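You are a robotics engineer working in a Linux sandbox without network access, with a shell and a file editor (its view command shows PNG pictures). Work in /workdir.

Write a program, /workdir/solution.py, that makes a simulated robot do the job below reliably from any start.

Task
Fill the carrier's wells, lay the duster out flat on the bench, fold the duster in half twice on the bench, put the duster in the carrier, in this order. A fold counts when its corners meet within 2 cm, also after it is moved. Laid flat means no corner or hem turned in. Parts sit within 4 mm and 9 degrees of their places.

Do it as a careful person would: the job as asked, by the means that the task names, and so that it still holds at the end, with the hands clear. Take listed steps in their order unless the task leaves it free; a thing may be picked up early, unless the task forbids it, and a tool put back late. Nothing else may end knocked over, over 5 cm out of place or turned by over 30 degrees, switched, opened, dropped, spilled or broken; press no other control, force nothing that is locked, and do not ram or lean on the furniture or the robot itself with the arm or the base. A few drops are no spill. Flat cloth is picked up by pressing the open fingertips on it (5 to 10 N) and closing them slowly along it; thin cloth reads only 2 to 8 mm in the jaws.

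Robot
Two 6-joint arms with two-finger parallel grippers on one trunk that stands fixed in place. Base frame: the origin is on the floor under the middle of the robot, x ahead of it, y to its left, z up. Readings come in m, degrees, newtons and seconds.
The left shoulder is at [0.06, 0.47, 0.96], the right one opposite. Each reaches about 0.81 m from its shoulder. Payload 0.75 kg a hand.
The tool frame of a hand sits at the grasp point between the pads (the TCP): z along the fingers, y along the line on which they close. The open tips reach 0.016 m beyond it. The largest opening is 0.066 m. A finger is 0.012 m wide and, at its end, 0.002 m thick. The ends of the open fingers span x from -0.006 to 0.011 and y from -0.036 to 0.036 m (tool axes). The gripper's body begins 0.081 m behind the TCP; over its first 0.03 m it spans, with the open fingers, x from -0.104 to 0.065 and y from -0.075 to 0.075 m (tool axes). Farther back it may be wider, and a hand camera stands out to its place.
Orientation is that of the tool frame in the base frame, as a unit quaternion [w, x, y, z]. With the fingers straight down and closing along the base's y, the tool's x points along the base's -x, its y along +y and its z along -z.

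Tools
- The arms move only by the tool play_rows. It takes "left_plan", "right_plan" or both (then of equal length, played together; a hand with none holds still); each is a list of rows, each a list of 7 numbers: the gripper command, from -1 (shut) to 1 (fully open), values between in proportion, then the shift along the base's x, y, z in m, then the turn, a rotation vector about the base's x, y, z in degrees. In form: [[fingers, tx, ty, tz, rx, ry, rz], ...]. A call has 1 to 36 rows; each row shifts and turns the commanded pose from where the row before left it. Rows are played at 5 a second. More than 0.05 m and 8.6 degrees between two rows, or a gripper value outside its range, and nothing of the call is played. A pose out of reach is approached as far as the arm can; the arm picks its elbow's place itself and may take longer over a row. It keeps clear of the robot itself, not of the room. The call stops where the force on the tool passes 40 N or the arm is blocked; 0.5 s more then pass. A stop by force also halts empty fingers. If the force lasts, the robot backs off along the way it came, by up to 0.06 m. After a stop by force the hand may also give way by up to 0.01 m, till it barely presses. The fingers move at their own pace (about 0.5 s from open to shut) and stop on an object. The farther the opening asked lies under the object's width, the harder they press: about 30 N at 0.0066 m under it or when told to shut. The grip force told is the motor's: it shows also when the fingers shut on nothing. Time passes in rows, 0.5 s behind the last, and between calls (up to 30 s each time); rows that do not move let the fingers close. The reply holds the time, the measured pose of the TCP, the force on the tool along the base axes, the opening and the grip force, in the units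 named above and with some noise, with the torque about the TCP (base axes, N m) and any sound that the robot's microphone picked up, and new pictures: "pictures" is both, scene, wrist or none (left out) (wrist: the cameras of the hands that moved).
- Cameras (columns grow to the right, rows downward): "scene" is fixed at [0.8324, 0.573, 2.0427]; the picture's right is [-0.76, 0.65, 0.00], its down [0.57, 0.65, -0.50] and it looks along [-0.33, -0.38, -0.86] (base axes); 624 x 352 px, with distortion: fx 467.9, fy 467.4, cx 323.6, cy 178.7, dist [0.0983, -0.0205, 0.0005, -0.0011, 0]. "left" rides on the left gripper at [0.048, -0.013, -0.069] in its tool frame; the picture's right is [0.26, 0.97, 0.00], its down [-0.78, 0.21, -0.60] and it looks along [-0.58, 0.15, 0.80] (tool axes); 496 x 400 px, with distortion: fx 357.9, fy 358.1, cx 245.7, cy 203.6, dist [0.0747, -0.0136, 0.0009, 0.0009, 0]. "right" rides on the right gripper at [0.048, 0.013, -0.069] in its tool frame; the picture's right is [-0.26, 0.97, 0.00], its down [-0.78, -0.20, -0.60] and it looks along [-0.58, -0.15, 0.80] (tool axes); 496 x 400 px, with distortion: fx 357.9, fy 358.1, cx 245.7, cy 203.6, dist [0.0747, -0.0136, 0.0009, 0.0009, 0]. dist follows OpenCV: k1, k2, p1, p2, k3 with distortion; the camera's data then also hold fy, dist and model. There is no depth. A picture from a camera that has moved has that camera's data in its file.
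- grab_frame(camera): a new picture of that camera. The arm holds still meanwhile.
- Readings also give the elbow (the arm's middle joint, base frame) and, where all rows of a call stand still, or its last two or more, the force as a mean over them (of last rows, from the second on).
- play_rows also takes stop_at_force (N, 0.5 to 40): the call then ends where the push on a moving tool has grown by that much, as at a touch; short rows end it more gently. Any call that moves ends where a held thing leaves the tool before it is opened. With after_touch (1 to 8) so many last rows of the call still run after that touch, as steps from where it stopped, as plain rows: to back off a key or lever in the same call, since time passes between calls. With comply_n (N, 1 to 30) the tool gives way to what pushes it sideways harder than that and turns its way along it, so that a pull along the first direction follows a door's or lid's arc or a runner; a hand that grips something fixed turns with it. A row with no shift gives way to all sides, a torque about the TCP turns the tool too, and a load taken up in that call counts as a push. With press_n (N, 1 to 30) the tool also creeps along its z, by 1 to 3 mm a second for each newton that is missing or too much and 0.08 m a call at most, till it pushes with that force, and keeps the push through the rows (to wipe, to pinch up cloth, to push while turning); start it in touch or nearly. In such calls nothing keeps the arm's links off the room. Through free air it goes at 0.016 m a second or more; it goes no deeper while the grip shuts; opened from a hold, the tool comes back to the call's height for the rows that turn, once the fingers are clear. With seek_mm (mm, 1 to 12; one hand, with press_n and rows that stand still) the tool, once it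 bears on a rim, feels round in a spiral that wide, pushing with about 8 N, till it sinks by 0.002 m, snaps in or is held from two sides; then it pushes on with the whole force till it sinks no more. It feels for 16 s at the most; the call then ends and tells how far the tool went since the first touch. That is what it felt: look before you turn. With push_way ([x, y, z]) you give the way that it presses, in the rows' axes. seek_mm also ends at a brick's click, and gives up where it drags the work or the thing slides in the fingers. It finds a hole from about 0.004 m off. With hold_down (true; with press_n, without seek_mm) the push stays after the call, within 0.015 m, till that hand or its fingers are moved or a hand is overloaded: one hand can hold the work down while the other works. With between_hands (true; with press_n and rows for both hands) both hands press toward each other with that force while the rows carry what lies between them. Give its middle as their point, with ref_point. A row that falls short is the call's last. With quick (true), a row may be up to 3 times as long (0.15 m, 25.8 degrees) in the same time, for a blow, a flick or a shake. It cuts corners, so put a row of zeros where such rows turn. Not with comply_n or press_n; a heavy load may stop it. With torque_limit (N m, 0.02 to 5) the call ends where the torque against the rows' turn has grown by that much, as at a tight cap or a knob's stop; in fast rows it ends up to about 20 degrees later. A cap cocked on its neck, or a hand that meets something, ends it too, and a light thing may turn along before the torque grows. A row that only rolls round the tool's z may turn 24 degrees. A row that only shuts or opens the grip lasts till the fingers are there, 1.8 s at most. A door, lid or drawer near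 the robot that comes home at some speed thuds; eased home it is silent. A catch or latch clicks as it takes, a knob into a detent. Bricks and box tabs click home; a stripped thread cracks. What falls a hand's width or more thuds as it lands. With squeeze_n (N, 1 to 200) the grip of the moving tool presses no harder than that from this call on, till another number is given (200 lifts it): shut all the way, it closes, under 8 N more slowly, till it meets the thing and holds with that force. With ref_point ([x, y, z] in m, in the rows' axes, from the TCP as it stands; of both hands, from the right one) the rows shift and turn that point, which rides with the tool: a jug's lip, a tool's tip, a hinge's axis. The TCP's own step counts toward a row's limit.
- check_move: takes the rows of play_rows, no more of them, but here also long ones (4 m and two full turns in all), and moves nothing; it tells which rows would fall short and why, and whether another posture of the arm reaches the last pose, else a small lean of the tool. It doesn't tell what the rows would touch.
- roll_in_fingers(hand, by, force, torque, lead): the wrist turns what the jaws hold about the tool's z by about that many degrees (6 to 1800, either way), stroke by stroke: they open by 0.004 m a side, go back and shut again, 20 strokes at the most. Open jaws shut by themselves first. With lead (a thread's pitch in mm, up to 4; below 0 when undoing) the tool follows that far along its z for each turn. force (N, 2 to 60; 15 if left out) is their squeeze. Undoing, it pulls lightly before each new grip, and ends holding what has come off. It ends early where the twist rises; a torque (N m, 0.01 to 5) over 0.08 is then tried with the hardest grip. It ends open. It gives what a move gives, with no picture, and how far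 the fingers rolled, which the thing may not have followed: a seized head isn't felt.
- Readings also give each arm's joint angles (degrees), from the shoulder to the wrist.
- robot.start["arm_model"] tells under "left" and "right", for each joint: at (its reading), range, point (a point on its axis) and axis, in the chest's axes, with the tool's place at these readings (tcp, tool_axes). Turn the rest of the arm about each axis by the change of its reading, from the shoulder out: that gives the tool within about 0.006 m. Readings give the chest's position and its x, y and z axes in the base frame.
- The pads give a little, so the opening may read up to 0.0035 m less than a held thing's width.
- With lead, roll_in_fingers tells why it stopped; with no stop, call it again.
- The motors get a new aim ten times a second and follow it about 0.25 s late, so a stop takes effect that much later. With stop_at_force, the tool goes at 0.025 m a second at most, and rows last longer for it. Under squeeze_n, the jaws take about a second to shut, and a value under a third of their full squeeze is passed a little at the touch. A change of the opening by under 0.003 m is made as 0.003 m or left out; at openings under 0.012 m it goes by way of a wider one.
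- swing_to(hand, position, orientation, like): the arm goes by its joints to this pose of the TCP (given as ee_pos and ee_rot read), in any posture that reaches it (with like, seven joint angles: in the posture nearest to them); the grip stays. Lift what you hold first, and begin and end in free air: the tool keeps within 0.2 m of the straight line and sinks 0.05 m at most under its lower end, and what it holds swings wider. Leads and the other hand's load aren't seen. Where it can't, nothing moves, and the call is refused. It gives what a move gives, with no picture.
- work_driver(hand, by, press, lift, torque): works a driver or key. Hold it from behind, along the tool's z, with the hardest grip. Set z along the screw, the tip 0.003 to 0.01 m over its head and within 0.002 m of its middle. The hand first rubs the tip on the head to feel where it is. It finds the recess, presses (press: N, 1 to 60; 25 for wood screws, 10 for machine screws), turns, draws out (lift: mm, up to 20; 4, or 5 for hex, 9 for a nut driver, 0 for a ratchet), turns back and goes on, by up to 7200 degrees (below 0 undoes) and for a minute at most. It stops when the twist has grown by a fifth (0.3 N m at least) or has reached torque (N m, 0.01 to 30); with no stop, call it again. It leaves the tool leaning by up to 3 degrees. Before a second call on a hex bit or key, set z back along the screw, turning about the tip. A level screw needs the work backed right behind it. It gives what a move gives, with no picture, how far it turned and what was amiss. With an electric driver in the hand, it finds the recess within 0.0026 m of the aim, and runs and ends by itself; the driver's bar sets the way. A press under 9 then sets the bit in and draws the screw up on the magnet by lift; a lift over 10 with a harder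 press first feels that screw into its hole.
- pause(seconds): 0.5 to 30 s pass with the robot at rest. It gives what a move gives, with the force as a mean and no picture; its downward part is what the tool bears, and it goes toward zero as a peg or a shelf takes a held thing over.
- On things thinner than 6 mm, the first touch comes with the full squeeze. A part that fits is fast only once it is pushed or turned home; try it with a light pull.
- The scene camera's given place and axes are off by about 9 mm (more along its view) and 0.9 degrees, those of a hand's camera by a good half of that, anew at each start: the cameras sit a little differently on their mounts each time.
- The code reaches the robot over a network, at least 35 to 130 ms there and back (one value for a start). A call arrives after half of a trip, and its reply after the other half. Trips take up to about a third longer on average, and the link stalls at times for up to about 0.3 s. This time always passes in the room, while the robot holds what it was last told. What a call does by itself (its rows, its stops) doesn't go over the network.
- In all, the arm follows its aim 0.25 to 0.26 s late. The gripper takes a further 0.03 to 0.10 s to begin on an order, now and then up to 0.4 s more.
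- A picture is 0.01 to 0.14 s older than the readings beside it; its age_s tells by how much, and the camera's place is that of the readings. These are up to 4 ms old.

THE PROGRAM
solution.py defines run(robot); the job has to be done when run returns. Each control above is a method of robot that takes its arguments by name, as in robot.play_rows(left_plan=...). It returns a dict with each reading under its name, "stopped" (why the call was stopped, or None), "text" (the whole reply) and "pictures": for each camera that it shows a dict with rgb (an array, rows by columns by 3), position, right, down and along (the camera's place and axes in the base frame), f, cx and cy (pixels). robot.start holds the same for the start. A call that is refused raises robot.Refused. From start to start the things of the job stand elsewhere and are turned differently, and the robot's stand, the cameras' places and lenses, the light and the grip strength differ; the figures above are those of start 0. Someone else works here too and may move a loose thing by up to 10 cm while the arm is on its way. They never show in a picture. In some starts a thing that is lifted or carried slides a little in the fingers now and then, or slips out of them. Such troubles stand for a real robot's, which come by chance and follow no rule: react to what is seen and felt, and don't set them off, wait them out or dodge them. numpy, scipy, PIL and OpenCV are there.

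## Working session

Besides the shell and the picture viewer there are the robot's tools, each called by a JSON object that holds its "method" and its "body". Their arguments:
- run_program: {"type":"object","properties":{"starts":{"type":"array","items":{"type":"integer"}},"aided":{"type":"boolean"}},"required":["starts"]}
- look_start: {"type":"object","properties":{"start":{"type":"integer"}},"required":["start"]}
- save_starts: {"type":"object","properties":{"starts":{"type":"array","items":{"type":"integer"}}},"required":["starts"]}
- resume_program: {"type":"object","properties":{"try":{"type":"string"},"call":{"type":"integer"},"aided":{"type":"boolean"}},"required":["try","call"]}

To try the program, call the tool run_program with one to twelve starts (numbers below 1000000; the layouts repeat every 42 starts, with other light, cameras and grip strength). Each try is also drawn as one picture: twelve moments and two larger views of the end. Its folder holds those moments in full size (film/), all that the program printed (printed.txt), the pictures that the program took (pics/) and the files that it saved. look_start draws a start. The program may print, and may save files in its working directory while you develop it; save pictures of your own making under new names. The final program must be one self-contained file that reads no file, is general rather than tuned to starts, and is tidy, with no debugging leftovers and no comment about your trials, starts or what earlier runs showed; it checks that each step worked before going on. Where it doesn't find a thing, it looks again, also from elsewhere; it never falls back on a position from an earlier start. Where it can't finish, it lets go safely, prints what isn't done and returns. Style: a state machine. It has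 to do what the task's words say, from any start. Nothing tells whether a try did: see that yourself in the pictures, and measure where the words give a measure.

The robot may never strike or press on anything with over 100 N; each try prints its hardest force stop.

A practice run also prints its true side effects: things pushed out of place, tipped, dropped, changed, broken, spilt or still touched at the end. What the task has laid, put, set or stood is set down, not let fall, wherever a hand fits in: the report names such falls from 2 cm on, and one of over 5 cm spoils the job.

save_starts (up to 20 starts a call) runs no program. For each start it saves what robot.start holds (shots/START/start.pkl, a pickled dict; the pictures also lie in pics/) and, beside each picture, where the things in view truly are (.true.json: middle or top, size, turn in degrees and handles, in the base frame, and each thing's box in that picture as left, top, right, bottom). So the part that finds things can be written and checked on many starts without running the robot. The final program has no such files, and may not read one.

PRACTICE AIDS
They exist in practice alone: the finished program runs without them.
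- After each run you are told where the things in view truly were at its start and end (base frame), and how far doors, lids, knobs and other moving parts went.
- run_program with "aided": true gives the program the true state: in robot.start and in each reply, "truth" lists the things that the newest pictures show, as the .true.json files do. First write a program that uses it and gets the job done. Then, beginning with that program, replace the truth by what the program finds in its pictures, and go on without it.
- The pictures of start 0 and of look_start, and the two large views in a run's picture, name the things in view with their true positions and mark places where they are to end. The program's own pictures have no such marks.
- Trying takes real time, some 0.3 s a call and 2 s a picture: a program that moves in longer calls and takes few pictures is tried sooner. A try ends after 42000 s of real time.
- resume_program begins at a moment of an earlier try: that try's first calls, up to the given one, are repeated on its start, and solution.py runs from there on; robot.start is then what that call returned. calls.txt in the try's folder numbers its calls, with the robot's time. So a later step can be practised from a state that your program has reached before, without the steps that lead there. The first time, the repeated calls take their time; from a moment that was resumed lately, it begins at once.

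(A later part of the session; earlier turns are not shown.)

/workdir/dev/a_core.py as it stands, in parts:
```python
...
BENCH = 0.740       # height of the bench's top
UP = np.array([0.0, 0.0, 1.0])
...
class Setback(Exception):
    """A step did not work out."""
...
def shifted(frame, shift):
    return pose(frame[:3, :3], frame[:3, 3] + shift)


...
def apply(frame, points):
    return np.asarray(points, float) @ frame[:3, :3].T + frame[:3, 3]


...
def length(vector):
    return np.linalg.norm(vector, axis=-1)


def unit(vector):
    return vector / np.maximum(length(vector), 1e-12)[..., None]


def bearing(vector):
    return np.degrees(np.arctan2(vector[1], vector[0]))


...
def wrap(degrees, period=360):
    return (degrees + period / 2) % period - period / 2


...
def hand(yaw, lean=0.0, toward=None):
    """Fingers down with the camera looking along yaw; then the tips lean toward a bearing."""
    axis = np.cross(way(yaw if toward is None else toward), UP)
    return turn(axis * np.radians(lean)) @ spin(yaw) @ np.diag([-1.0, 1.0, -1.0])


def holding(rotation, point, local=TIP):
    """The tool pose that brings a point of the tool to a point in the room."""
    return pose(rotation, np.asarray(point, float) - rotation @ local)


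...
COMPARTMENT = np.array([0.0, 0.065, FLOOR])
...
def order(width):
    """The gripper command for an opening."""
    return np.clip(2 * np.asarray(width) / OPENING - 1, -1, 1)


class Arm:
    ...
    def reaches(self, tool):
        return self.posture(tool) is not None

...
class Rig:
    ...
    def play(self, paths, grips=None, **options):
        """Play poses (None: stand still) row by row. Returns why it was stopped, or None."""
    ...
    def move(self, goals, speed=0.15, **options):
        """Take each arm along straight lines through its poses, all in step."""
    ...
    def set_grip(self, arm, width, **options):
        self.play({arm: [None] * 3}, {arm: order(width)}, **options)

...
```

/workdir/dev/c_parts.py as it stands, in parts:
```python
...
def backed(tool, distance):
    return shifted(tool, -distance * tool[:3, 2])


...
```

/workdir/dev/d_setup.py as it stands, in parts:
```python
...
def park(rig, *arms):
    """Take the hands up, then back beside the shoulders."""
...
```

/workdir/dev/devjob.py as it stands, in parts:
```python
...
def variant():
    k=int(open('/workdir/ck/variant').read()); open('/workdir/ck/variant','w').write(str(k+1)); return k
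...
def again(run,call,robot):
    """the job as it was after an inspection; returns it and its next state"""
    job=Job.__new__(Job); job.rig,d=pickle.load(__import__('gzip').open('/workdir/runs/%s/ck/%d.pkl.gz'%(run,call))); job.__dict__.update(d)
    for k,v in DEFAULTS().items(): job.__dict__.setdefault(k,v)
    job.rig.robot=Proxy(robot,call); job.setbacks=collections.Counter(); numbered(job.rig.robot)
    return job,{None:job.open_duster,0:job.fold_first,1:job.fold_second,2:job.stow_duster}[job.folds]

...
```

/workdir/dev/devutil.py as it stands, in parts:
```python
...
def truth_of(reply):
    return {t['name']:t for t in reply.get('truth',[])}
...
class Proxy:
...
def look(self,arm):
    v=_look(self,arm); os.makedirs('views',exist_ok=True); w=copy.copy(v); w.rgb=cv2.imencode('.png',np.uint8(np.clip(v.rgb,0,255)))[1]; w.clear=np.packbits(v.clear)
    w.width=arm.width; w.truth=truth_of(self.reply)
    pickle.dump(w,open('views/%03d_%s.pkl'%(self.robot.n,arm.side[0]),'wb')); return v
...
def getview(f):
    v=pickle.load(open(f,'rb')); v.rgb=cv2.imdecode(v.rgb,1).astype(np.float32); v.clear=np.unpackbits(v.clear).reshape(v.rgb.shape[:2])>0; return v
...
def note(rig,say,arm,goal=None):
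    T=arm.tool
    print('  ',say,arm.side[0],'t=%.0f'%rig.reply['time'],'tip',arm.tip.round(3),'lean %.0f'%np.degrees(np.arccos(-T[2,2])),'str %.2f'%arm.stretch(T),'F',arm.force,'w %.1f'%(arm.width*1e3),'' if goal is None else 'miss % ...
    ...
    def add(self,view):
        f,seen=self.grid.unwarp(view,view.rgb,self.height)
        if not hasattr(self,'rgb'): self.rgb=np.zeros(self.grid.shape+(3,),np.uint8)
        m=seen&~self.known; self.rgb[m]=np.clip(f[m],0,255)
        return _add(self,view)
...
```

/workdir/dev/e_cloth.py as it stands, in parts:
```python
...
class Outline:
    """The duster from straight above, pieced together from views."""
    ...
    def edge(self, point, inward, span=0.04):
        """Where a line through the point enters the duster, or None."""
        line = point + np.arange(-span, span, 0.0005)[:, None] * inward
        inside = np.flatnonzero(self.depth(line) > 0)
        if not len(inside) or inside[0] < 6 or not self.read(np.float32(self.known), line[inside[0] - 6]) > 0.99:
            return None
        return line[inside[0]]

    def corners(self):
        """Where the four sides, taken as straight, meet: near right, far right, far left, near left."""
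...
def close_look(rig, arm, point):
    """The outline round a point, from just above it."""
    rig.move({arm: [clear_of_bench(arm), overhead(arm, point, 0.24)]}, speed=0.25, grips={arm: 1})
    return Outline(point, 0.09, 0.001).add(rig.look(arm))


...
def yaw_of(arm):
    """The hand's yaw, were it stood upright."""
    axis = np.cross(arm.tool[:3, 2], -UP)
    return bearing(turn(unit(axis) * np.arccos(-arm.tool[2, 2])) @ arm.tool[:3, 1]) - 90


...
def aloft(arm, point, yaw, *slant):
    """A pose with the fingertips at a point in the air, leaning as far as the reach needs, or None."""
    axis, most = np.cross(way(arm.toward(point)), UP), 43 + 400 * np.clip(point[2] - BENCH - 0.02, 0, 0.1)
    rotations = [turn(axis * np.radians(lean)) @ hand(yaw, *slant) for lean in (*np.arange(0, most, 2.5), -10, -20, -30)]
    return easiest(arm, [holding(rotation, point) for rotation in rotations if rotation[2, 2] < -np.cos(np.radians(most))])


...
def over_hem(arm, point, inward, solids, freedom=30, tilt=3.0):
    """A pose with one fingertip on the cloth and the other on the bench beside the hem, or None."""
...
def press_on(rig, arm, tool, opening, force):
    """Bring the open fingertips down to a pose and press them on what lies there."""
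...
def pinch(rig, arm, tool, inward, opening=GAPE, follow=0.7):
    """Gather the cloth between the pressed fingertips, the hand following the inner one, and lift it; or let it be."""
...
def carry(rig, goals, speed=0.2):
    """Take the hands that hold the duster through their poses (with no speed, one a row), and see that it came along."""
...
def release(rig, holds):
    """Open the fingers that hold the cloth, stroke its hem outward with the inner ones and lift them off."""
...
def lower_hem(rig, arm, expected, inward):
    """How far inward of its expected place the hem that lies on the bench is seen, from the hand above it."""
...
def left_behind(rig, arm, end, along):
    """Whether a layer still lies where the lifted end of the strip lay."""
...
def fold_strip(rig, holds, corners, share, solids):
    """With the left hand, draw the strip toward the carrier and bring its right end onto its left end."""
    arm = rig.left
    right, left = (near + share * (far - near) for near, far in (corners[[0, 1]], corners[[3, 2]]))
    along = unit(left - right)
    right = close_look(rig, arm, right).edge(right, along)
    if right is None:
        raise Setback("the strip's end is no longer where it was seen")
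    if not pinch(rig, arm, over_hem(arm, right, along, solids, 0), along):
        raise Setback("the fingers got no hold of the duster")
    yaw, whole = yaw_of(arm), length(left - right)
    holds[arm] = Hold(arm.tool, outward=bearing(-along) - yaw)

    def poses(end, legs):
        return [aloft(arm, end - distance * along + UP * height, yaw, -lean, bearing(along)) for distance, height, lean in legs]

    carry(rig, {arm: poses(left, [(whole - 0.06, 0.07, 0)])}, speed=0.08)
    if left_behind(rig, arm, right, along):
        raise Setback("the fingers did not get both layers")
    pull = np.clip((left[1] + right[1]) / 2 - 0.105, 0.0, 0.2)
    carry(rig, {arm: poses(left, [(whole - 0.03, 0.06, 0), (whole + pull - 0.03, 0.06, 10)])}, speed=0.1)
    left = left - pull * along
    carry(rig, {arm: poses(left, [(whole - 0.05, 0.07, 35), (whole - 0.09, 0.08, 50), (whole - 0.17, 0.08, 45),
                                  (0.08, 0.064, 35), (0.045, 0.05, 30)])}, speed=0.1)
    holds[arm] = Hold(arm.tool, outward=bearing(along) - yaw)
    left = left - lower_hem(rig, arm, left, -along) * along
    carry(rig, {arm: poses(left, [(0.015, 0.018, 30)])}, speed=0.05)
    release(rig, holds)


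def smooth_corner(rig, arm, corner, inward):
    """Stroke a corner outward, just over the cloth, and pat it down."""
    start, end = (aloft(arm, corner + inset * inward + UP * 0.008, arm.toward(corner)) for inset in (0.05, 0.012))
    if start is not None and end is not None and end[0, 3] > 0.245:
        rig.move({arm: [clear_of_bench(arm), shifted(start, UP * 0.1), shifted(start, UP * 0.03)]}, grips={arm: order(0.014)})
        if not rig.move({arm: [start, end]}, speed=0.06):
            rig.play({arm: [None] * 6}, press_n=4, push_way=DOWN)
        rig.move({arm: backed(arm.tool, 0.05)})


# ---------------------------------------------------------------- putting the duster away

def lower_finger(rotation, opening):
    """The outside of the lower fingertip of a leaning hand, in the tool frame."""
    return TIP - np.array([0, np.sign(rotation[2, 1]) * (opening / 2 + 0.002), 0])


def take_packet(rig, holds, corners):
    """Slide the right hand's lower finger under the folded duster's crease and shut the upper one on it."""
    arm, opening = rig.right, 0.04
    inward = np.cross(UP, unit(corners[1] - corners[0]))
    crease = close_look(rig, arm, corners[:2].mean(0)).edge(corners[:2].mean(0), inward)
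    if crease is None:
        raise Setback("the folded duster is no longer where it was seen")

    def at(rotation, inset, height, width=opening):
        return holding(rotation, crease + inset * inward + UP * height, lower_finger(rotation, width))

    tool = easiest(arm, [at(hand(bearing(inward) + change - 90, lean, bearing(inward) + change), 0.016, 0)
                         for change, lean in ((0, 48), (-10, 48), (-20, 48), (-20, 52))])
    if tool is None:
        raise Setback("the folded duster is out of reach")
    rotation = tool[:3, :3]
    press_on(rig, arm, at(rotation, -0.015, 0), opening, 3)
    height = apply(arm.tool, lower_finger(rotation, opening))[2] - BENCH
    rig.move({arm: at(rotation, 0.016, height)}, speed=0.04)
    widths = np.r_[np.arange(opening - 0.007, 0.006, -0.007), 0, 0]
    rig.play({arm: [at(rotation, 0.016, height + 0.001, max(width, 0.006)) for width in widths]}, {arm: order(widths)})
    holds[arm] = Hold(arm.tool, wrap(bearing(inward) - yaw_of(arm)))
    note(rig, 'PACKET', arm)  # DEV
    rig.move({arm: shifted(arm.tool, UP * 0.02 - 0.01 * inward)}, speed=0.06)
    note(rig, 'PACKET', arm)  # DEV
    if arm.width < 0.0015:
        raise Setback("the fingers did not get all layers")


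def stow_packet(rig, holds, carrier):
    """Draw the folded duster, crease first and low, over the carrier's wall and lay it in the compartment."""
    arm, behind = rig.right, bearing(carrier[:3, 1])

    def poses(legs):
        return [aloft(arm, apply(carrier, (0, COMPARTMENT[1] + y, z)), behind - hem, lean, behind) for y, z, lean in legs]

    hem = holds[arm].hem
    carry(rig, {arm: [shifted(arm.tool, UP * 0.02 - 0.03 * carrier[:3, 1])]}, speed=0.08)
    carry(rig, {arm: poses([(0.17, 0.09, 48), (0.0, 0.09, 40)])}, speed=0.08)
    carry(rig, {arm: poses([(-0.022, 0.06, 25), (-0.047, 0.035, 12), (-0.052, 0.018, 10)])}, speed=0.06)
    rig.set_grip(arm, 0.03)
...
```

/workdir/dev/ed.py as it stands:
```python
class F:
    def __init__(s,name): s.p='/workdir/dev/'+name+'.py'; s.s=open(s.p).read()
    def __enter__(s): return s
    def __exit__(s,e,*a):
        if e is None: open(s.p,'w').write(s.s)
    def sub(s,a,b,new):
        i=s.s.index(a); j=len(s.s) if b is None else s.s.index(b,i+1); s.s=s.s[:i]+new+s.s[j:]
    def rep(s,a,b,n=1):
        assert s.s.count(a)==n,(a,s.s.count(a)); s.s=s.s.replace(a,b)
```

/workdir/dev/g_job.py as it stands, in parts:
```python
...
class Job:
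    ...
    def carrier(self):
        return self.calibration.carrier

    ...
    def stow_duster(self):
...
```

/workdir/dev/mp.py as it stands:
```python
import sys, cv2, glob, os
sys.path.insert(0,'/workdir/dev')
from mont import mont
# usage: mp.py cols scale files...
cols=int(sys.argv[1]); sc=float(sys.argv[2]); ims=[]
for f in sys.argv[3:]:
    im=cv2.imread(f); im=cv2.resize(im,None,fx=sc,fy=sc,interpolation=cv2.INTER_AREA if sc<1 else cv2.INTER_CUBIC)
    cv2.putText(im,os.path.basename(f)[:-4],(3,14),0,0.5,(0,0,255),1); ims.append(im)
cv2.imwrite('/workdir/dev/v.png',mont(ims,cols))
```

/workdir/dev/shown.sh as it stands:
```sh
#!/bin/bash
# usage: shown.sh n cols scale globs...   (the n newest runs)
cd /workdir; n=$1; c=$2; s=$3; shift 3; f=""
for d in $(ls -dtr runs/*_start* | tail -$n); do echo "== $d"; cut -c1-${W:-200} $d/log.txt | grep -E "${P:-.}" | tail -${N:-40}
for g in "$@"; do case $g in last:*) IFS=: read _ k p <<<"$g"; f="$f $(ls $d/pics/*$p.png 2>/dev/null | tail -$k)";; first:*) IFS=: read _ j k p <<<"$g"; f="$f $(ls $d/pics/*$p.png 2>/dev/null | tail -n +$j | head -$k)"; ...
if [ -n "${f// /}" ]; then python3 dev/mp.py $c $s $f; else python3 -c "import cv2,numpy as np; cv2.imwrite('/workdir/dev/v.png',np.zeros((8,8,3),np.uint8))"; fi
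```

```bash
cd /workdir/dev && python3 - <<'EOF'
from ed import F
with F('e_cloth') as f:
    f.sub('def smooth_corner','# ---------------------------------------------------------------- putting','')
    f.sub('def take_packet',None,'''def take_packet(rig, holds, corners):
    """While the left hand pins the folded duster, slide a right finger under its crease and shut the other on it."""
    left, right, opening = rig.left, rig.right, 0.04
    inward = np.cross(UP, unit(corners[1] - corners[0]))
    crease = close_look(rig, right, corners[:2].mean(0)).edge(corners[:2].mean(0), inward)
    if crease is None:
        raise Setback("the folded duster is no longer where it was seen")
    rotation = hand(bearing(inward) - 90, TAKE_LEAN, bearing(inward))

    def at(inset, height, width=opening):
        return holding(rotation, crease + inset * inward + UP * height, lower_finger(rotation, width))

    if not right.reaches(at(0.022, 0)):
        raise Setback("the folded duster is out of reach")
    rig.move({right: at(-0.06, 0.07)}, grips={right: order(opening)}, squeeze_n=200)
    press_on(rig, left, holding(hand(bearing(-inward), 44), crease + PIN * inward), 0.05, 6)
    rig.move({right: [at(-0.015, 0.03), at(-0.015, 0.009)]}, speed=0.08)
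    rig.play({right: [None] * 6}, press_n=3, push_way=DOWN)
    height = apply(right.tool, lower_finger(rotation, opening))[2] - BENCH
    rig.move({right: at(0.022, height)}, speed=0.04)
    widths = np.r_[np.arange(opening - 0.007, 0.006, -0.007), 0, 0]
    rig.play({right: [at(np.interp(width, (0.01, 0.025), (0.018, 0.022)), height + 0.001, max(width, 0.006))
                      for width in widths]}, {right: order(widths)})
    holds[right] = Hold(right.tool, wrap(bearing(inward) - yaw_of(right)), wrap(bearing(-inward) - yaw_of(right)))
    rig.move({left: shifted(left.tool, UP * 0.03 + 0.01 * inward)}, speed=0.08)
    rig.move({left: backed(left.tool, 0.1)})
    park(rig, left)
    note(rig, 'PACKET', right)  # DEV
    rig.move({right: shifted(right.tool, UP * 0.02 - 0.01 * inward)}, speed=0.06)
    note(rig, 'PACKET', right); stack(rig, 'taken')  # DEV
    if right.width < 0.0033:
        raise Setback("the fingers did not get all layers")


TAKE_LEAN, PIN, OVER = 40, 0.042, 0.007
LEGS = [(0.19, 0.062, 58), (0.11, 0.06, 50), (0.07, 0.035, 30), (0.02, 0.02, 25), (-0.02, 0.018, 15), (-0.052, 0.018, 3)]


def stow_packet(rig, holds, carrier):
    """Draw the folded duster, crease first and low, over the carrier's wall and lay it in the compartment."""
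    arm, behind, hem = rig.right, bearing(carrier[:3, 1]), holds[rig.right].hem

    def poses(legs):
        return [aloft(arm, apply(carrier, (0, COMPARTMENT[1] + y, z)), behind - hem, lean, behind) for y, z, lean in legs]

    carry(rig, {arm: [shifted(arm.tool, UP * 0.025 - 0.015 * carrier[:3, 1])]}, speed=0.08)
    carry(rig, {arm: poses(LEGS)}, speed=0.07)
    stack(rig, 'carried')  # DEV
    rig.set_grip(arm, 0.03)
    holds.clear()
    rig.move({arm: poses([(-0.062, 0.15, 3)])}, speed=0.08)
    stack(rig, 'STOWED')  # DEV
''')
    f.rep("poses(left, [(0.015, 0.018, 30)])","poses(left, [(0.015 - OVER, 0.018, 30)])")
open('devutil.py','a').write('''
def stack(rig,say):
    d=truth_of(rig.robot.grab_frame(camera='scene')).get('duster')
    if d:
        c=np.array(d['own_corners']); low=np.argsort(c[:,2])
        print('STACK',say,'max %.0f'%(length(c[:,None]-c).max()*1e3),'xy %.0f'%(length((c[:,None]-c)[...,:2]).max()*1e3),((c[3]-UP*BENCH)*1e3).round().astype(int),'rel',*((c[:3]-c[3])*1e3).round().astype(int))
builtins.stack=stack
''')
EOF
cd /workdir && echo 0 > ck/variant && cat > solution.py <<'EOF'
import sys; sys.path.insert(0,'/workdir/dev')
from x_pack import *
@guarded
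def run(robot):
    job,st=again('101_start13',469,robot); rig=job.rig; k=variant()
    e_cloth.OVER=(0.007,0.012)[k]
    st=st()(); stack(rig,'folded'); job.stow_duster()
EOF
```

```text
(no output)
```

{"method": "resume_program", "body": {"try": "101_start13", "call": 469, "aided": true}}

```text
start 13: the program ran to its end; ended at 795 s after 10 calls; force stops 0; side effects: hc cloth is still touched; picture: runs/115_start13/film.png
truly, at the start (base frame, m): screen spray middle [0.601, -0.429, 0.796], turned -87.0 degrees; contact cleaner middle [0.593, -0.299, 0.791], turned -87.0 degrees; dusting brush middle [0.585, -0.174, 0.784], turned -87.0 degrees; heat paste middle [0.605, -0.494, 0.767], turned -87.0 degrees; solder dispenser middle [0.597, -0.364, 0.775], turned -87.0 degrees; fuse pack middle [0.589, -0.234, 0.77], turned -87.0 degrees; duster middle [0.482, 0.097, 0.761], its own corners [[0.456, 0.102, 0.741], [0.404, 0.032, 0.761], [0.609, 0.074, 0.741], [0.515, 0.204, 0.742]], 24% lying open; bench top [0.582, -0.272, 0.74], turned -88.0 degrees; carrier top [0.395, -0.292, 0.744], turned -88.0 degrees; house-call carrier middle [0.397, -0.357, 0.757], turned -88.0 degrees; long steel tray middle [0.595, -0.334, 0.746], turned -87.0 degrees
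truly, at the end (base frame, m): screen spray middle [0.473, -0.434, 0.796], turned -135.0 degrees; contact cleaner middle [0.475, -0.498, 0.791], turned -103.0 degrees; dusting brush middle [0.404, -0.436, 0.784], turned -144.0 degrees; heat paste middle [0.407, -0.499, 0.767], turned 175.0 degrees; solder dispenser middle [0.335, -0.439, 0.775], turned -95.0 degrees; fuse pack middle [0.336, -0.502, 0.77], turned -88.0 degrees; duster middle [0.363, 0.144, 0.748], its own corners [[0.289, 0.307, 0.745], [0.295, 0.03, 0.824], [0.279, -0.02, 0.741], [0.285, 0.306, 0.741]], 49% lying open; bench top [0.582, -0.272, 0.74], turned -88.0 degrees; carrier top [0.396, -0.292, 0.744], turned -88.0 degrees; house-call carrier middle [0.398, -0.357, 0.757], turned -88.0 degrees; folded blue t-shirt middle [0.484, -0.759, 0.769], turned -87.0 degrees; folded blue t-shirt middle [0.491, -0.766, 0.749], turned -90.0 degrees; long steel tray middle [0.595, -0.334, 0.746], turned -86.0 degrees
479 CRASH st=st()(); stack(rig,'folded'); job.stow_duster() | File "/workdir/dev/g_job.py", line 192, in fold_second | fold_strip(self.rig, self.holds, self.outline.corners(), 0.42, self.solids(None)) | File "/workdir/dev/e_cloth.py", line 600, in fold_strip | raise Setback("the fingers did not get both layers") | a_core.Setback: the fingers did not get both layers
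```

{"method": "resume_program", "body": {"try": "101_start13", "call": 469, "aided": true}}

```text
start 13: the program ran to its end; ended at 867 s after 50 calls; force stops 0; side effects: none; picture: runs/116_start13/film.png
truly, at the start (base frame, m): screen spray middle [0.601, -0.429, 0.796], turned -87.0 degrees; contact cleaner middle [0.593, -0.299, 0.791], turned -87.0 degrees; dusting brush middle [0.585, -0.174, 0.784], turned -87.0 degrees; heat paste middle [0.605, -0.494, 0.767], turned -87.0 degrees; solder dispenser middle [0.597, -0.364, 0.775], turned -87.0 degrees; fuse pack middle [0.589, -0.234, 0.77], turned -87.0 degrees; duster middle [0.482, 0.097, 0.761], its own corners [[0.456, 0.102, 0.741], [0.404, 0.032, 0.761], [0.609, 0.074, 0.741], [0.515, 0.204, 0.742]], 24% lying open; bench top [0.582, -0.272, 0.74], turned -88.0 degrees; carrier top [0.395, -0.292, 0.744], turned -88.0 degrees; house-call carrier middle [0.397, -0.357, 0.757], turned -88.0 degrees; long steel tray middle [0.595, -0.334, 0.746], turned -87.0 degrees
truly, at the end (base frame, m): screen spray middle [0.473, -0.434, 0.796], turned -135.0 degrees; contact cleaner middle [0.475, -0.498, 0.791], turned -103.0 degrees; dusting brush middle [0.404, -0.436, 0.784], turned -144.0 degrees; heat paste middle [0.407, -0.499, 0.767], turned 175.0 degrees; solder dispenser middle [0.335, -0.439, 0.775], turned -95.0 degrees; fuse pack middle [0.336, -0.502, 0.77], turned -88.0 degrees; duster middle [0.401, -0.308, 0.749], its own corners [[0.315, -0.243, 0.747], [0.328, -0.214, 0.745], [0.32, -0.233, 0.751], [0.314, -0.241, 0.745]], 27% lying open; bench top [0.582, -0.272, 0.74], turned -88.0 degrees; carrier top [0.396, -0.292, 0.744], turned -88.0 degrees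; blue plug middle [0.29, 0.505, 0.746], turned -88.0 degrees; white plug middle [0.285, 0.56, 0.746], turned -88.0 degrees; yellow plug middle [0.292, 0.615, 0.746], turned -88.0 degrees; blue lead middle [0.421, 0.507, 0.743]; white lead middle [0.419, 0.562, 0.743]; yellow lead middle [0.417, 0.618, 0.743]; blue plug middle [0.552, 0.513, 0.746], turned -88.0 degrees
```

```bash
cd /workdir && P='^[0-9]+ +([^c ]|c[^a])' W=170 N=14 dev/shown.sh 2 4 0.7 'top_*.png'
```

```text
== runs/115_start13
477    PINCH l t=793 tip [0.358 0.001 0.765] lean 5 str 0.91 F [ 0.7 -3.2 -2.7] w 1.6  
479    BEHIND 41 41
== runs/116_start13
482    HEM left 21 [-0.0175  0.0087]
491    SHAPE area 0.0301 sides [169. 167. 175. 188.] corners [ -3.  -3.   1. -20.] strays [ -1.  -4. -12. -17.] [2. 5. 3. 2.] at [0.2874 0.1057]
491    TRUE open 0.27 top 0.762 pairs(01 12 23 30 02 13) [30. 24. 12.  5.  8. 34.] z [2. 2. 7. 1.]
491 STATE folds None t=816
492 STACK folded max 34 xy 34 [279 263   1] rel [4 2 1] [19 28  1] [8 7 6]
495    rings 75 [ 0.171  -0.4854  0.    ] 0.1
509    PACKET r t=850 tip [0.366 0.137 0.749] lean 40 str 0.92 F [ 3.9  7.5 -0.5] w 6.6  
510    PACKET r t=852 tip [0.366 0.123 0.764] lean 40 str 0.90 F [ 3.8  6.6 -4.1] w 5.1  
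511 STACK taken max 34 xy 34 [277 232   1] rel [3 2 1] [17 29  0] [7 7 5]
514 STACK carried max 33 xy 33 [ 314 -241    5] rel [ 1 -3  2] [14 27  0] [6 7 6]
517 STACK STOWED max 32 xy 32 [ 314 -241    5] rel [ 1 -2  2] [14 27  0] [6 8 6]
519    SHAPE area 0.0310 sides [172. 170. 179. 185.] corners [ -3.  -1.  -2. -15.] strays [ -4.  -2.  -7. -13.] [5. 4. 3. 2.] at [ 0.3358 -0.3913]
519    TRUE open 0.27 top 0.767 pairs(01 12 23 30 02 13) [32. 21. 12.  3. 12. 30.] z [ 7.  5. 11.  5.]
519 IN [-0.076  -0.0988  0.0961 -0.0978  0.0984  0.072  -0.0796  0.0859]
```

View /workdir/dev/v.png

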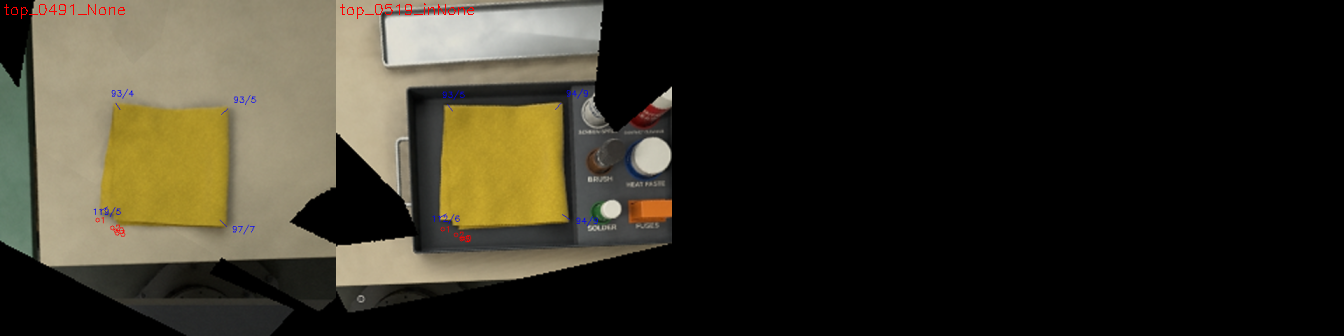

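```bash
cd /workdir/dev && python3 - <<'EOF'
from ed import F
with F('e_cloth') as f:
    f.rep("if not pinch(rig, arm, over_hem(arm, right, along, solids, 0), along):","if not pinch(rig, arm, over_hem(arm, right + (WIDE - GAPE) / 2 * along, along, solids, 0, TILT), along, WIDE, FOLLOW):")
    f.rep("poses(left, [(0.015 - OVER, 0.018, 30)])","poses(left, [(WIDE - 0.021 - OVER, 0.018, 30)])")
    f.rep("(0.08, 0.064, 35), (0.045, 0.05, 30)","(WIDE + 0.044, 0.064, 35), (WIDE + 0.009, 0.05, 30)")
    f.rep("TAKE_LEAN, PIN, OVER = 40, 0.042, 0.007","TAKE_LEAN, PIN, OVER = 40, 0.042, 0.0\nTILT, WIDE, FOLLOW = 5, 0.036, 1.0")
    f.rep("    if left_behind(rig, arm, right, along):","    snap(rig, arm, 'strip')  # DEV\n    if left_behind(rig, arm, right, along):")
open('devutil.py','a').write('''
def snap(rig,arm,name): cv2.imwrite('g%04d%s.png'%(rig.robot.n,name),np.uint8(np.clip(rig.look(arm).rgb[...,::-1],0,255)))
builtins.snap=snap
''')
EOF
cd /workdir && echo 0 > ck/variant && cat > solution.py <<'EOF'
import sys; sys.path.insert(0,'/workdir/dev')
from x_pack import *
@guarded
def run(robot):
    job,st=again('101_start13',469,robot); rig=job.rig; k=variant()
    e_cloth.TILT,e_cloth.WIDE,e_cloth.FOLLOW=v=((5,0.036,1.0),(3.5,0.05,1.0),(5,0.036,1.3),(3,0.06,1.0))[k]; print('V',v); stack(rig,'strip')
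    st(); stack(rig,'folded')
EOF
```

```text
(no output)
```

{"method": "resume_program", "body": {"try": "101_start13", "call": 469, "aided": true}}

```text
start 13: the program ran to its end; ended at 796 s after 12 calls; force stops 0; side effects: hc cloth is still touched; picture: runs/117_start13/film.png
truly, at the start (base frame, m): screen spray middle [0.601, -0.429, 0.796], turned -87.0 degrees; contact cleaner middle [0.593, -0.299, 0.791], turned -87.0 degrees; dusting brush middle [0.585, -0.174, 0.784], turned -87.0 degrees; heat paste middle [0.605, -0.494, 0.767], turned -87.0 degrees; solder dispenser middle [0.597, -0.364, 0.775], turned -87.0 degrees; fuse pack middle [0.589, -0.234, 0.77], turned -87.0 degrees; duster middle [0.482, 0.097, 0.761], its own corners [[0.456, 0.102, 0.741], [0.404, 0.032, 0.761], [0.609, 0.074, 0.741], [0.515, 0.204, 0.742]], 24% lying open; bench top [0.582, -0.272, 0.74], turned -88.0 degrees; carrier top [0.395, -0.292, 0.744], turned -88.0 degrees; house-call carrier middle [0.397, -0.357, 0.757], turned -88.0 degrees; long steel tray middle [0.595, -0.334, 0.746], turned -87.0 degrees
truly, at the end (base frame, m): screen spray middle [0.473, -0.434, 0.796], turned -135.0 degrees; contact cleaner middle [0.475, -0.498, 0.791], turned -103.0 degrees; dusting brush middle [0.404, -0.436, 0.784], turned -144.0 degrees; heat paste middle [0.407, -0.499, 0.767], turned 175.0 degrees; solder dispenser middle [0.335, -0.439, 0.775], turned -95.0 degrees; fuse pack middle [0.336, -0.502, 0.77], turned -88.0 degrees; duster middle [0.363, 0.144, 0.748], its own corners [[0.29, 0.309, 0.744], [0.297, 0.028, 0.824], [0.28, -0.02, 0.741], [0.285, 0.307, 0.741]], 50% lying open; bench top [0.582, -0.272, 0.74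], turned -88.0 degrees; carrier top [0.396, -0.292, 0.744], turned -88.0 degrees; house-call carrier middle [0.398, -0.357, 0.757], turned -88.0 degrees; folded blue t-shirt middle [0.484, -0.759, 0.769], turned -87.0 degrees; folded blue t-shirt middle [0.491, -0.766, 0.749], turned -90.0 degrees; long steel tray middle [0.595, -0.334, 0.746], turned -86.0 degrees
481 CRASH st(); stack(rig,'folded') | File "/workdir/dev/g_job.py", line 192, in fold_second | fold_strip(self.rig, self.holds, self.outline.corners(), 0.42, self.solids(None)) | File "/workdir/dev/e_cloth.py", line 601, in fold_strip | raise Setback("the fingers did not get both layers") | a_core.Setback: the fingers did not get both layers
```

{"method": "resume_program", "body": {"try": "101_start13", "call": 469, "aided": true}}

```text
start 13: the program ran to its end; ended at 810 s after 20 calls; force stops 0; side effects: none; picture: runs/118_start13/film.png
truly, at the start (base frame, m): screen spray middle [0.601, -0.429, 0.796], turned -87.0 degrees; contact cleaner middle [0.593, -0.299, 0.791], turned -87.0 degrees; dusting brush middle [0.585, -0.174, 0.784], turned -87.0 degrees; heat paste middle [0.605, -0.494, 0.767], turned -87.0 degrees; solder dispenser middle [0.597, -0.364, 0.775], turned -87.0 degrees; fuse pack middle [0.589, -0.234, 0.77], turned -87.0 degrees; duster middle [0.482, 0.097, 0.761], its own corners [[0.456, 0.102, 0.741], [0.404, 0.032, 0.761], [0.609, 0.074, 0.741], [0.515, 0.204, 0.742]], 24% lying open; bench top [0.582, -0.272, 0.74], turned -88.0 degrees; carrier top [0.395, -0.292, 0.744], turned -88.0 degrees; house-call carrier middle [0.397, -0.357, 0.757], turned -88.0 degrees; long steel tray middle [0.595, -0.334, 0.746], turned -87.0 degrees
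truly, at the end (base frame, m): screen spray middle [0.473, -0.434, 0.796], turned -135.0 degrees; contact cleaner middle [0.475, -0.498, 0.791], turned -103.0 degrees; dusting brush middle [0.404, -0.436, 0.784], turned -144.0 degrees; heat paste middle [0.407, -0.499, 0.767], turned 175.0 degrees; solder dispenser middle [0.335, -0.439, 0.775], turned -95.0 degrees; fuse pack middle [0.336, -0.502, 0.77], turned -88.0 degrees; duster middle [0.36, 0.182, 0.745], its own corners [[0.282, 0.258, 0.742], [0.294, 0.272, 0.741], [0.288, 0.265, 0.754], [0.278, 0.256, 0.741]], 26% lying open; bench top [0.582, -0.272, 0.74], turned -88.0 degrees; carrier top [0.396, -0.292, 0.744], turned -88.0 degrees; blue lead middle [0.421, 0.507, 0.743]; house-call carrier middle [0.398, -0.357, 0.757], turned -88.0 degrees; white lead middle [0.419, 0.562, 0.743]; blue plug middle [0.552, 0.513, 0.746], turned -88.0 degrees; yellow plug middle [0.292, 0.615, 0.746], turned -88.0 degrees; white plug middle [0.553, 0.568, 0.746], turned -88.0 degrees; yellow lead middle [0.417, 0.618, 0.743]
```

{"method": "resume_program", "body": {"try": "101_start13", "call": 469, "aided": true}}

```text
start 13: the program ran to its end; ended at 796 s after 12 calls; force stops 0; side effects: hc cloth is still touched; picture: runs/119_start13/film.png
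truly, at the start (base frame, m): screen spray middle [0.601, -0.429, 0.796], turned -87.0 degrees; contact cleaner middle [0.593, -0.299, 0.791], turned -87.0 degrees; dusting brush middle [0.585, -0.174, 0.784], turned -87.0 degrees; heat paste middle [0.605, -0.494, 0.767], turned -87.0 degrees; solder dispenser middle [0.597, -0.364, 0.775], turned -87.0 degrees; fuse pack middle [0.589, -0.234, 0.77], turned -87.0 degrees; duster middle [0.482, 0.097, 0.761], its own corners [[0.456, 0.102, 0.741], [0.404, 0.032, 0.761], [0.609, 0.074, 0.741], [0.515, 0.204, 0.742]], 24% lying open; bench top [0.582, -0.272, 0.74], turned -88.0 degrees; carrier top [0.395, -0.292, 0.744], turned -88.0 degrees; house-call carrier middle [0.397, -0.357, 0.757], turned -88.0 degrees; long steel tray middle [0.595, -0.334, 0.746], turned -87.0 degrees
truly, at the end (base frame, m): screen spray middle [0.473, -0.434, 0.796], turned -135.0 degrees; contact cleaner middle [0.475, -0.498, 0.791], turned -103.0 degrees; dusting brush middle [0.404, -0.436, 0.784], turned -144.0 degrees; heat paste middle [0.407, -0.499, 0.767], turned 175.0 degrees; solder dispenser middle [0.335, -0.439, 0.775], turned -95.0 degrees; fuse pack middle [0.336, -0.502, 0.77], turned -88.0 degrees; duster middle [0.363, 0.146, 0.748], its own corners [[0.29, 0.31, 0.744], [0.299, 0.019, 0.818], [0.278, -0.019, 0.741], [0.285, 0.309, 0.741]], 49% lying open; bench top [0.582, -0.272, 0.74], turned -88.0 degrees; carrier top [0.396, -0.292, 0.744], turned -88.0 degrees; house-call carrier middle [0.398, -0.357, 0.757], turned -88.0 degrees; folded blue t-shirt middle [0.484, -0.759, 0.769], turned -87.0 degrees; folded blue t-shirt middle [0.491, -0.766, 0.749], turned -90.0 degrees; long steel tray middle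 [0.595, -0.334, 0.746], turned -86.0 degrees
481 CRASH st(); stack(rig,'folded') | File "/workdir/dev/g_job.py", line 192, in fold_second | fold_strip(self.rig, self.holds, self.outline.corners(), 0.42, self.solids(None)) | File "/workdir/dev/e_cloth.py", line 601, in fold_strip | raise Setback("the fingers did not get both layers") | a_core.Setback: the fingers did not get both layers
```

{"method": "resume_program", "body": {"try": "101_start13", "call": 469, "aided": true}}

```text
start 13: the program ran to its end; ended at 811 s after 20 calls; force stops 0; side effects: none; picture: runs/120_start13/film.png
truly, at the start (base frame, m): screen spray middle [0.601, -0.429, 0.796], turned -87.0 degrees; contact cleaner middle [0.593, -0.299, 0.791], turned -87.0 degrees; dusting brush middle [0.585, -0.174, 0.784], turned -87.0 degrees; heat paste middle [0.605, -0.494, 0.767], turned -87.0 degrees; solder dispenser middle [0.597, -0.364, 0.775], turned -87.0 degrees; fuse pack middle [0.589, -0.234, 0.77], turned -87.0 degrees; duster middle [0.482, 0.097, 0.761], its own corners [[0.456, 0.102, 0.741], [0.404, 0.032, 0.761], [0.609, 0.074, 0.741], [0.515, 0.204, 0.742]], 24% lying open; bench top [0.582, -0.272, 0.74], turned -88.0 degrees; carrier top [0.395, -0.292, 0.744], turned -88.0 degrees; house-call carrier middle [0.397, -0.357, 0.757], turned -88.0 degrees; long steel tray middle [0.595, -0.334, 0.746], turned -87.0 degrees
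truly, at the end (base frame, m): screen spray middle [0.473, -0.434, 0.796], turned -135.0 degrees; contact cleaner middle [0.475, -0.498, 0.791], turned -103.0 degrees; dusting brush middle [0.404, -0.436, 0.784], turned -144.0 degrees; heat paste middle [0.407, -0.499, 0.767], turned 175.0 degrees; solder dispenser middle [0.335, -0.439, 0.775], turned -95.0 degrees; fuse pack middle [0.336, -0.502, 0.77], turned -88.0 degrees; duster middle [0.36, 0.174, 0.744], its own corners [[0.279, 0.239, 0.742], [0.293, 0.272, 0.741], [0.287, 0.262, 0.75], [0.275, 0.238, 0.741]], 29% lying open; bench top [0.582, -0.272, 0.74], turned -88.0 degrees; carrier top [0.396, -0.292, 0.744], turned -88.0 degrees; blue lead middle [0.421, 0.507, 0.743]; house-call carrier middle [0.398, -0.357, 0.757], turned -88.0 degrees; white plug middle [0.285, 0.56, 0.746], turned -88.0 degrees; white lead middle [0.419, 0.562, 0.743]; blue plug middle [0.552, 0.513, 0.746], turned -88.0 degrees; folded blue t-shirt middle [0.484, -0.759, 0.769], turned -87.0 degrees; folded blue t-shirt middle [0.491, -0.766, 0.749], turned -90.0 degrees
```

```bash
cd /workdir && P='^[0-9]+ +([^c ]|c[^a])' W=170 N=14 dev/shown.sh 4 4 0.7 'g*.png'
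```

```text
== runs/117_start13
469 V (5, 0.036, 1.0)
470 STACK strip max 334 xy 334 [287 319   1] rel [5 2 2] [  -1 -329    9] [  -8 -332    0]
478    PINCH l t=793 tip [0.359 0.007 0.764] lean 11 str 0.90 F [ 1.3 -1.5 -3.4] w 1.9  
481    BEHIND 43 43
== runs/118_start13
469 V (3.5, 0.05, 1.0)
470 STACK strip max 334 xy 334 [287 319   1] rel [5 2 2] [  -1 -329    9] [  -8 -332    0]
478    PINCH l t=793 tip [0.359 0.021 0.761] lean 6 str 0.89 F [ 1.5 -3.  -3.1] w 5.4  
481    BEHIND 42 0
484    HEM left 18 [-0.0198  0.0168]
489 STACK folded max 23 xy 23 [278 256   1] rel [4 2 1] [16 16  0] [10  9 13]
== runs/119_start13
469 V (5, 0.036, 1.3)
470 STACK strip max 334 xy 334 [287 319   1] rel [5 2 2] [  -1 -329    9] [  -8 -332    0]
478    PINCH l t=792 tip [0.359 0.013 0.765] lean 11 str 0.90 F [ 0.5 -1.4 -3.1] w 1.9  
481    BEHIND 43 43
== runs/120_start13
469 V (3, 0.06, 1.0)
470 STACK strip max 334 xy 334 [287 319   1] rel [5 2 2] [  -1 -329    9] [  -8 -332    0]
478    PINCH l t=794 tip [0.364 0.034 0.764] lean 3 str 0.89 F [-0.3 -1.6 -2.7] w 3.8  
481    BEHIND 45 0
484    HEM left 22 [-0.0272  0.0349]
489 STACK folded max 38 xy 38 [275 238   1] rel [4 1 1] [18 34  0] [12 24  9]
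```

View /workdir/dev/v.png

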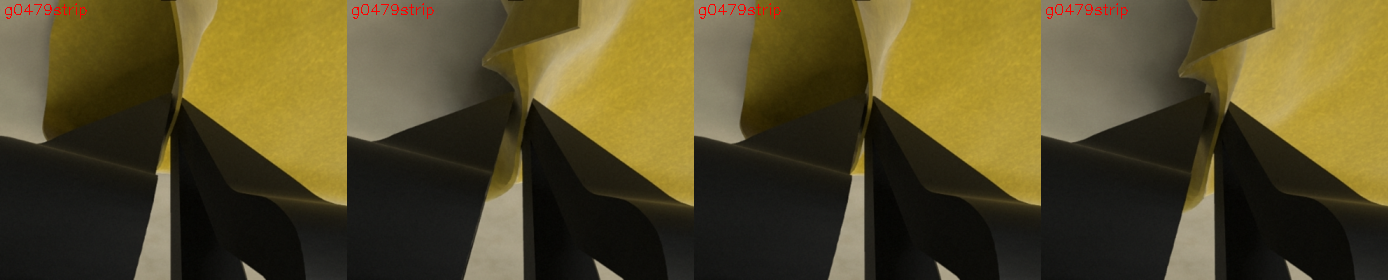

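```bash
cd /workdir/dev && python3 - <<'EOF'
from devjob import *
import glob
ims=[]
for r in ('118','120'):
    for f in sorted(glob.glob('/workdir/runs/%s_start13/views/*'%r))[-1:]:
        v=getview(f); ims.append(np.uint8(v.rgb[::-1,::-1,::-1]))
        o=Outline(np.array([0.38,0.2,0.74]),0.15,0.00075).add(v); ims.append(o.rgb[:400,:400][::-1,::-1,::-1])
cv2.imwrite('v.png',cv2.resize(np.hstack(ims),None,fx=0.75,fy=0.75))
EOF
```

```text
(no output)
```

View /workdir/dev/v.png

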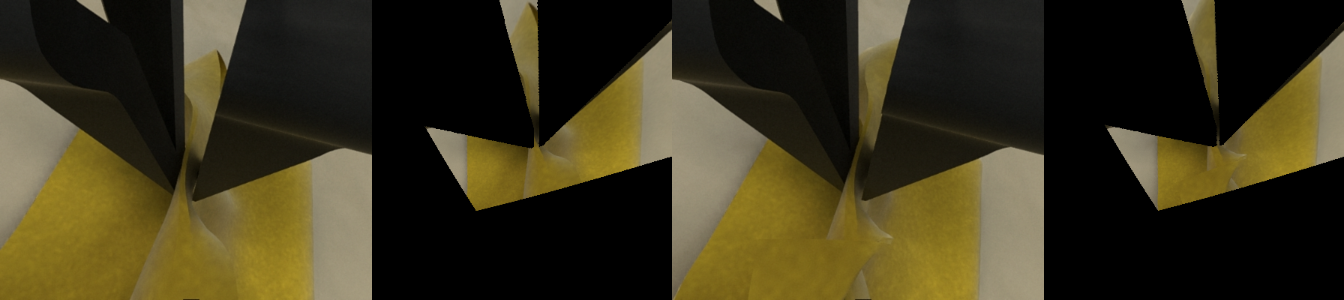

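```bash
cd /workdir/dev && python3 - <<'EOF'
from ed import F
with F('e_cloth') as f:
    f.sub('def fold_strip','# ---------------------------------------------------------------- putting','''def fold_strip(rig, holds, corners, share, solids):
    """With the left hand, draw the strip toward the carrier and bring its right end onto its left end."""
    arm, opening = rig.left, WIDE
    right, left = (near + share * (far - near) for near, far in (corners[[0, 1]], corners[[3, 2]]))
    along = unit(left - right)
    right = close_look(rig, arm, right).edge(right, along)
    if right is None:
        raise Setback("the strip's end is no longer where it was seen")
    if not pinch(rig, arm, over_hem(arm, right + (opening - GAPE) / 2 * along, along, solids, 0, TILT), along, opening, FOLLOW):
        raise Setback("the fingers got no hold of the duster")
    yaw, trail = yaw_of(arm), unit(corners.mean(0) + 0.06 * along - right)     # pulled along this line, it does not turn
    holds[arm] = Hold(arm.tool, outward=bearing(-along) - yaw)

    def poses(end, legs):
        return [aloft(arm, end + distance * along + UP * height, yaw, -lean, bearing(along)) for distance, height, lean in legs]

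    carry(rig, {arm: poses(right, [(0.075, 0.07, 0)])}, speed=0.08)
    if left_behind(rig, arm, right, along):
        raise Setback("the fingers did not get both layers")
    pull = np.clip((left[1] + right[1]) / 2 - 0.105, 0.0, 0.2) * trail
    carry(rig, {arm: poses(right, [(0.045, 0.06, 0)]) + poses(right - pull, [(0.045, 0.06, 10)])}, speed=0.1)
    right, left = right - pull, left - pull
    carry(rig, {arm: poses(right, [(0.065, 0.07, 35), (0.105, 0.08, 50), (0.17, 0.08, 45)])
                + poses(left, [(-0.095, 0.064, 35), (-0.068, 0.052, 30)])}, speed=0.1)
    holds[arm] = Hold(arm.tool, outward=bearing(along) - yaw)
    left = left - lower_hem(rig, arm, left, -along) * trail
    stack(rig, 'over')  # DEV
    carry(rig, {arm: poses(left, [(-0.039 + OVER, 0.018, 30)])}, speed=0.05)
    stack(rig, 'low'); snap(rig, arm, 'low')  # DEV
    release(rig, holds)


''')
    f.rep("TILT, WIDE, FOLLOW = 5, 0.036, 1.0","TILT, WIDE, FOLLOW = 3, 0.052, 1.0")
EOF
cd /workdir && echo 0 > ck/variant && cat > solution.py <<'EOF'
import sys; sys.path.insert(0,'/workdir/dev')
from x_pack import *
@guarded
def run(robot):
    k=variant()
    job,st=again(*(('101_start13',469),('100_start13',433))[k],robot); rig=job.rig; job.patience=3; job.run(st)
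EOF
```

```text
(no output)
```

{"method": "resume_program", "body": {"try": "101_start13", "call": 469, "aided": true}}

```text
start 13: the program ran to its end; ended at 869 s after 52 calls; force stops 0; side effects: none; picture: runs/121_start13/film.png
truly, at the start (base frame, m): screen spray middle [0.601, -0.429, 0.796], turned -87.0 degrees; contact cleaner middle [0.593, -0.299, 0.791], turned -87.0 degrees; dusting brush middle [0.585, -0.174, 0.784], turned -87.0 degrees; heat paste middle [0.605, -0.494, 0.767], turned -87.0 degrees; solder dispenser middle [0.597, -0.364, 0.775], turned -87.0 degrees; fuse pack middle [0.589, -0.234, 0.77], turned -87.0 degrees; duster middle [0.482, 0.097, 0.761], its own corners [[0.456, 0.102, 0.741], [0.404, 0.032, 0.761], [0.609, 0.074, 0.741], [0.515, 0.204, 0.742]], 24% lying open; bench top [0.582, -0.272, 0.74], turned -88.0 degrees; carrier top [0.395, -0.292, 0.744], turned -88.0 degrees; house-call carrier middle [0.397, -0.357, 0.757], turned -88.0 degrees; long steel tray middle [0.595, -0.334, 0.746], turned -87.0 degrees
truly, at the end (base frame, m): screen spray middle [0.473, -0.434, 0.796], turned -135.0 degrees; contact cleaner middle [0.475, -0.498, 0.791], turned -103.0 degrees; dusting brush middle [0.404, -0.436, 0.784], turned -144.0 degrees; heat paste middle [0.407, -0.499, 0.767], turned 175.0 degrees; solder dispenser middle [0.335, -0.439, 0.775], turned -95.0 degrees; fuse pack middle [0.336, -0.502, 0.77], turned -88.0 degrees; duster middle [0.383, -0.282, 0.749], its own corners [[0.297, -0.217, 0.747], [0.302, -0.217, 0.751], [0.286, -0.24, 0.751], [0.293, -0.198, 0.745]], 27% lying open; bench top [0.582, -0.272, 0.74], turned -88.0 degrees; carrier top [0.396, -0.292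, 0.744], turned -88.0 degrees; blue plug middle [0.29, 0.505, 0.746], turned -88.0 degrees; white plug middle [0.285, 0.56, 0.746], turned -88.0 degrees; yellow plug middle [0.292, 0.615, 0.746], turned -88.0 degrees; blue lead middle [0.421, 0.507, 0.743]; white lead middle [0.419, 0.562, 0.743]; yellow lead middle [0.417, 0.618, 0.743]; blue plug middle [0.552, 0.513, 0.746], turned -88.0 degrees
```

{"method": "resume_program", "body": {"try": "100_start13", "call": 433, "aided": true}}

```text
start 13: the program ran to its end; ended at 881 s after 99 calls; force stops 1, the hardest at 40 N; side effects: none; picture: runs/122_start13/film.png
truly, at the start (base frame, m): screen spray middle [0.601, -0.429, 0.796], turned -87.0 degrees; contact cleaner middle [0.593, -0.299, 0.791], turned -87.0 degrees; dusting brush middle [0.585, -0.174, 0.784], turned -87.0 degrees; heat paste middle [0.605, -0.494, 0.767], turned -87.0 degrees; solder dispenser middle [0.597, -0.364, 0.775], turned -87.0 degrees; fuse pack middle [0.589, -0.234, 0.77], turned -87.0 degrees; duster middle [0.482, 0.097, 0.761], its own corners [[0.456, 0.102, 0.741], [0.404, 0.032, 0.761], [0.609, 0.074, 0.741], [0.515, 0.204, 0.742]], 24% lying open; bench top [0.582, -0.272, 0.74], turned -88.0 degrees; carrier top [0.395, -0.292, 0.744], turned -88.0 degrees; house-call carrier middle [0.397, -0.357, 0.757], turned -88.0 degrees; long steel tray middle [0.595, -0.334, 0.746], turned -87.0 degrees
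truly, at the end (base frame, m): screen spray middle [0.473, -0.434, 0.796], turned -135.0 degrees; contact cleaner middle [0.475, -0.498, 0.791], turned -103.0 degrees; dusting brush middle [0.404, -0.436, 0.784], turned -144.0 degrees; heat paste middle [0.407, -0.499, 0.767], turned 175.0 degrees; solder dispenser middle [0.335, -0.439, 0.775], turned -95.0 degrees; fuse pack middle [0.336, -0.502, 0.77], turned -88.0 degrees; duster middle [0.365, 0.182, 0.746], its own corners [[0.303, 0.263, 0.75], [0.333, 0.292, 0.741], [0.301, 0.262, 0.751], [0.302, 0.263, 0.741]], 27% lying open; bench top [0.582, -0.272, 0.74], turned -88.0 degrees; carrier top [0.396, -0.292, 0.744], turned -88.0 degrees; blue lead middle [0.421, 0.507, 0.743]
```

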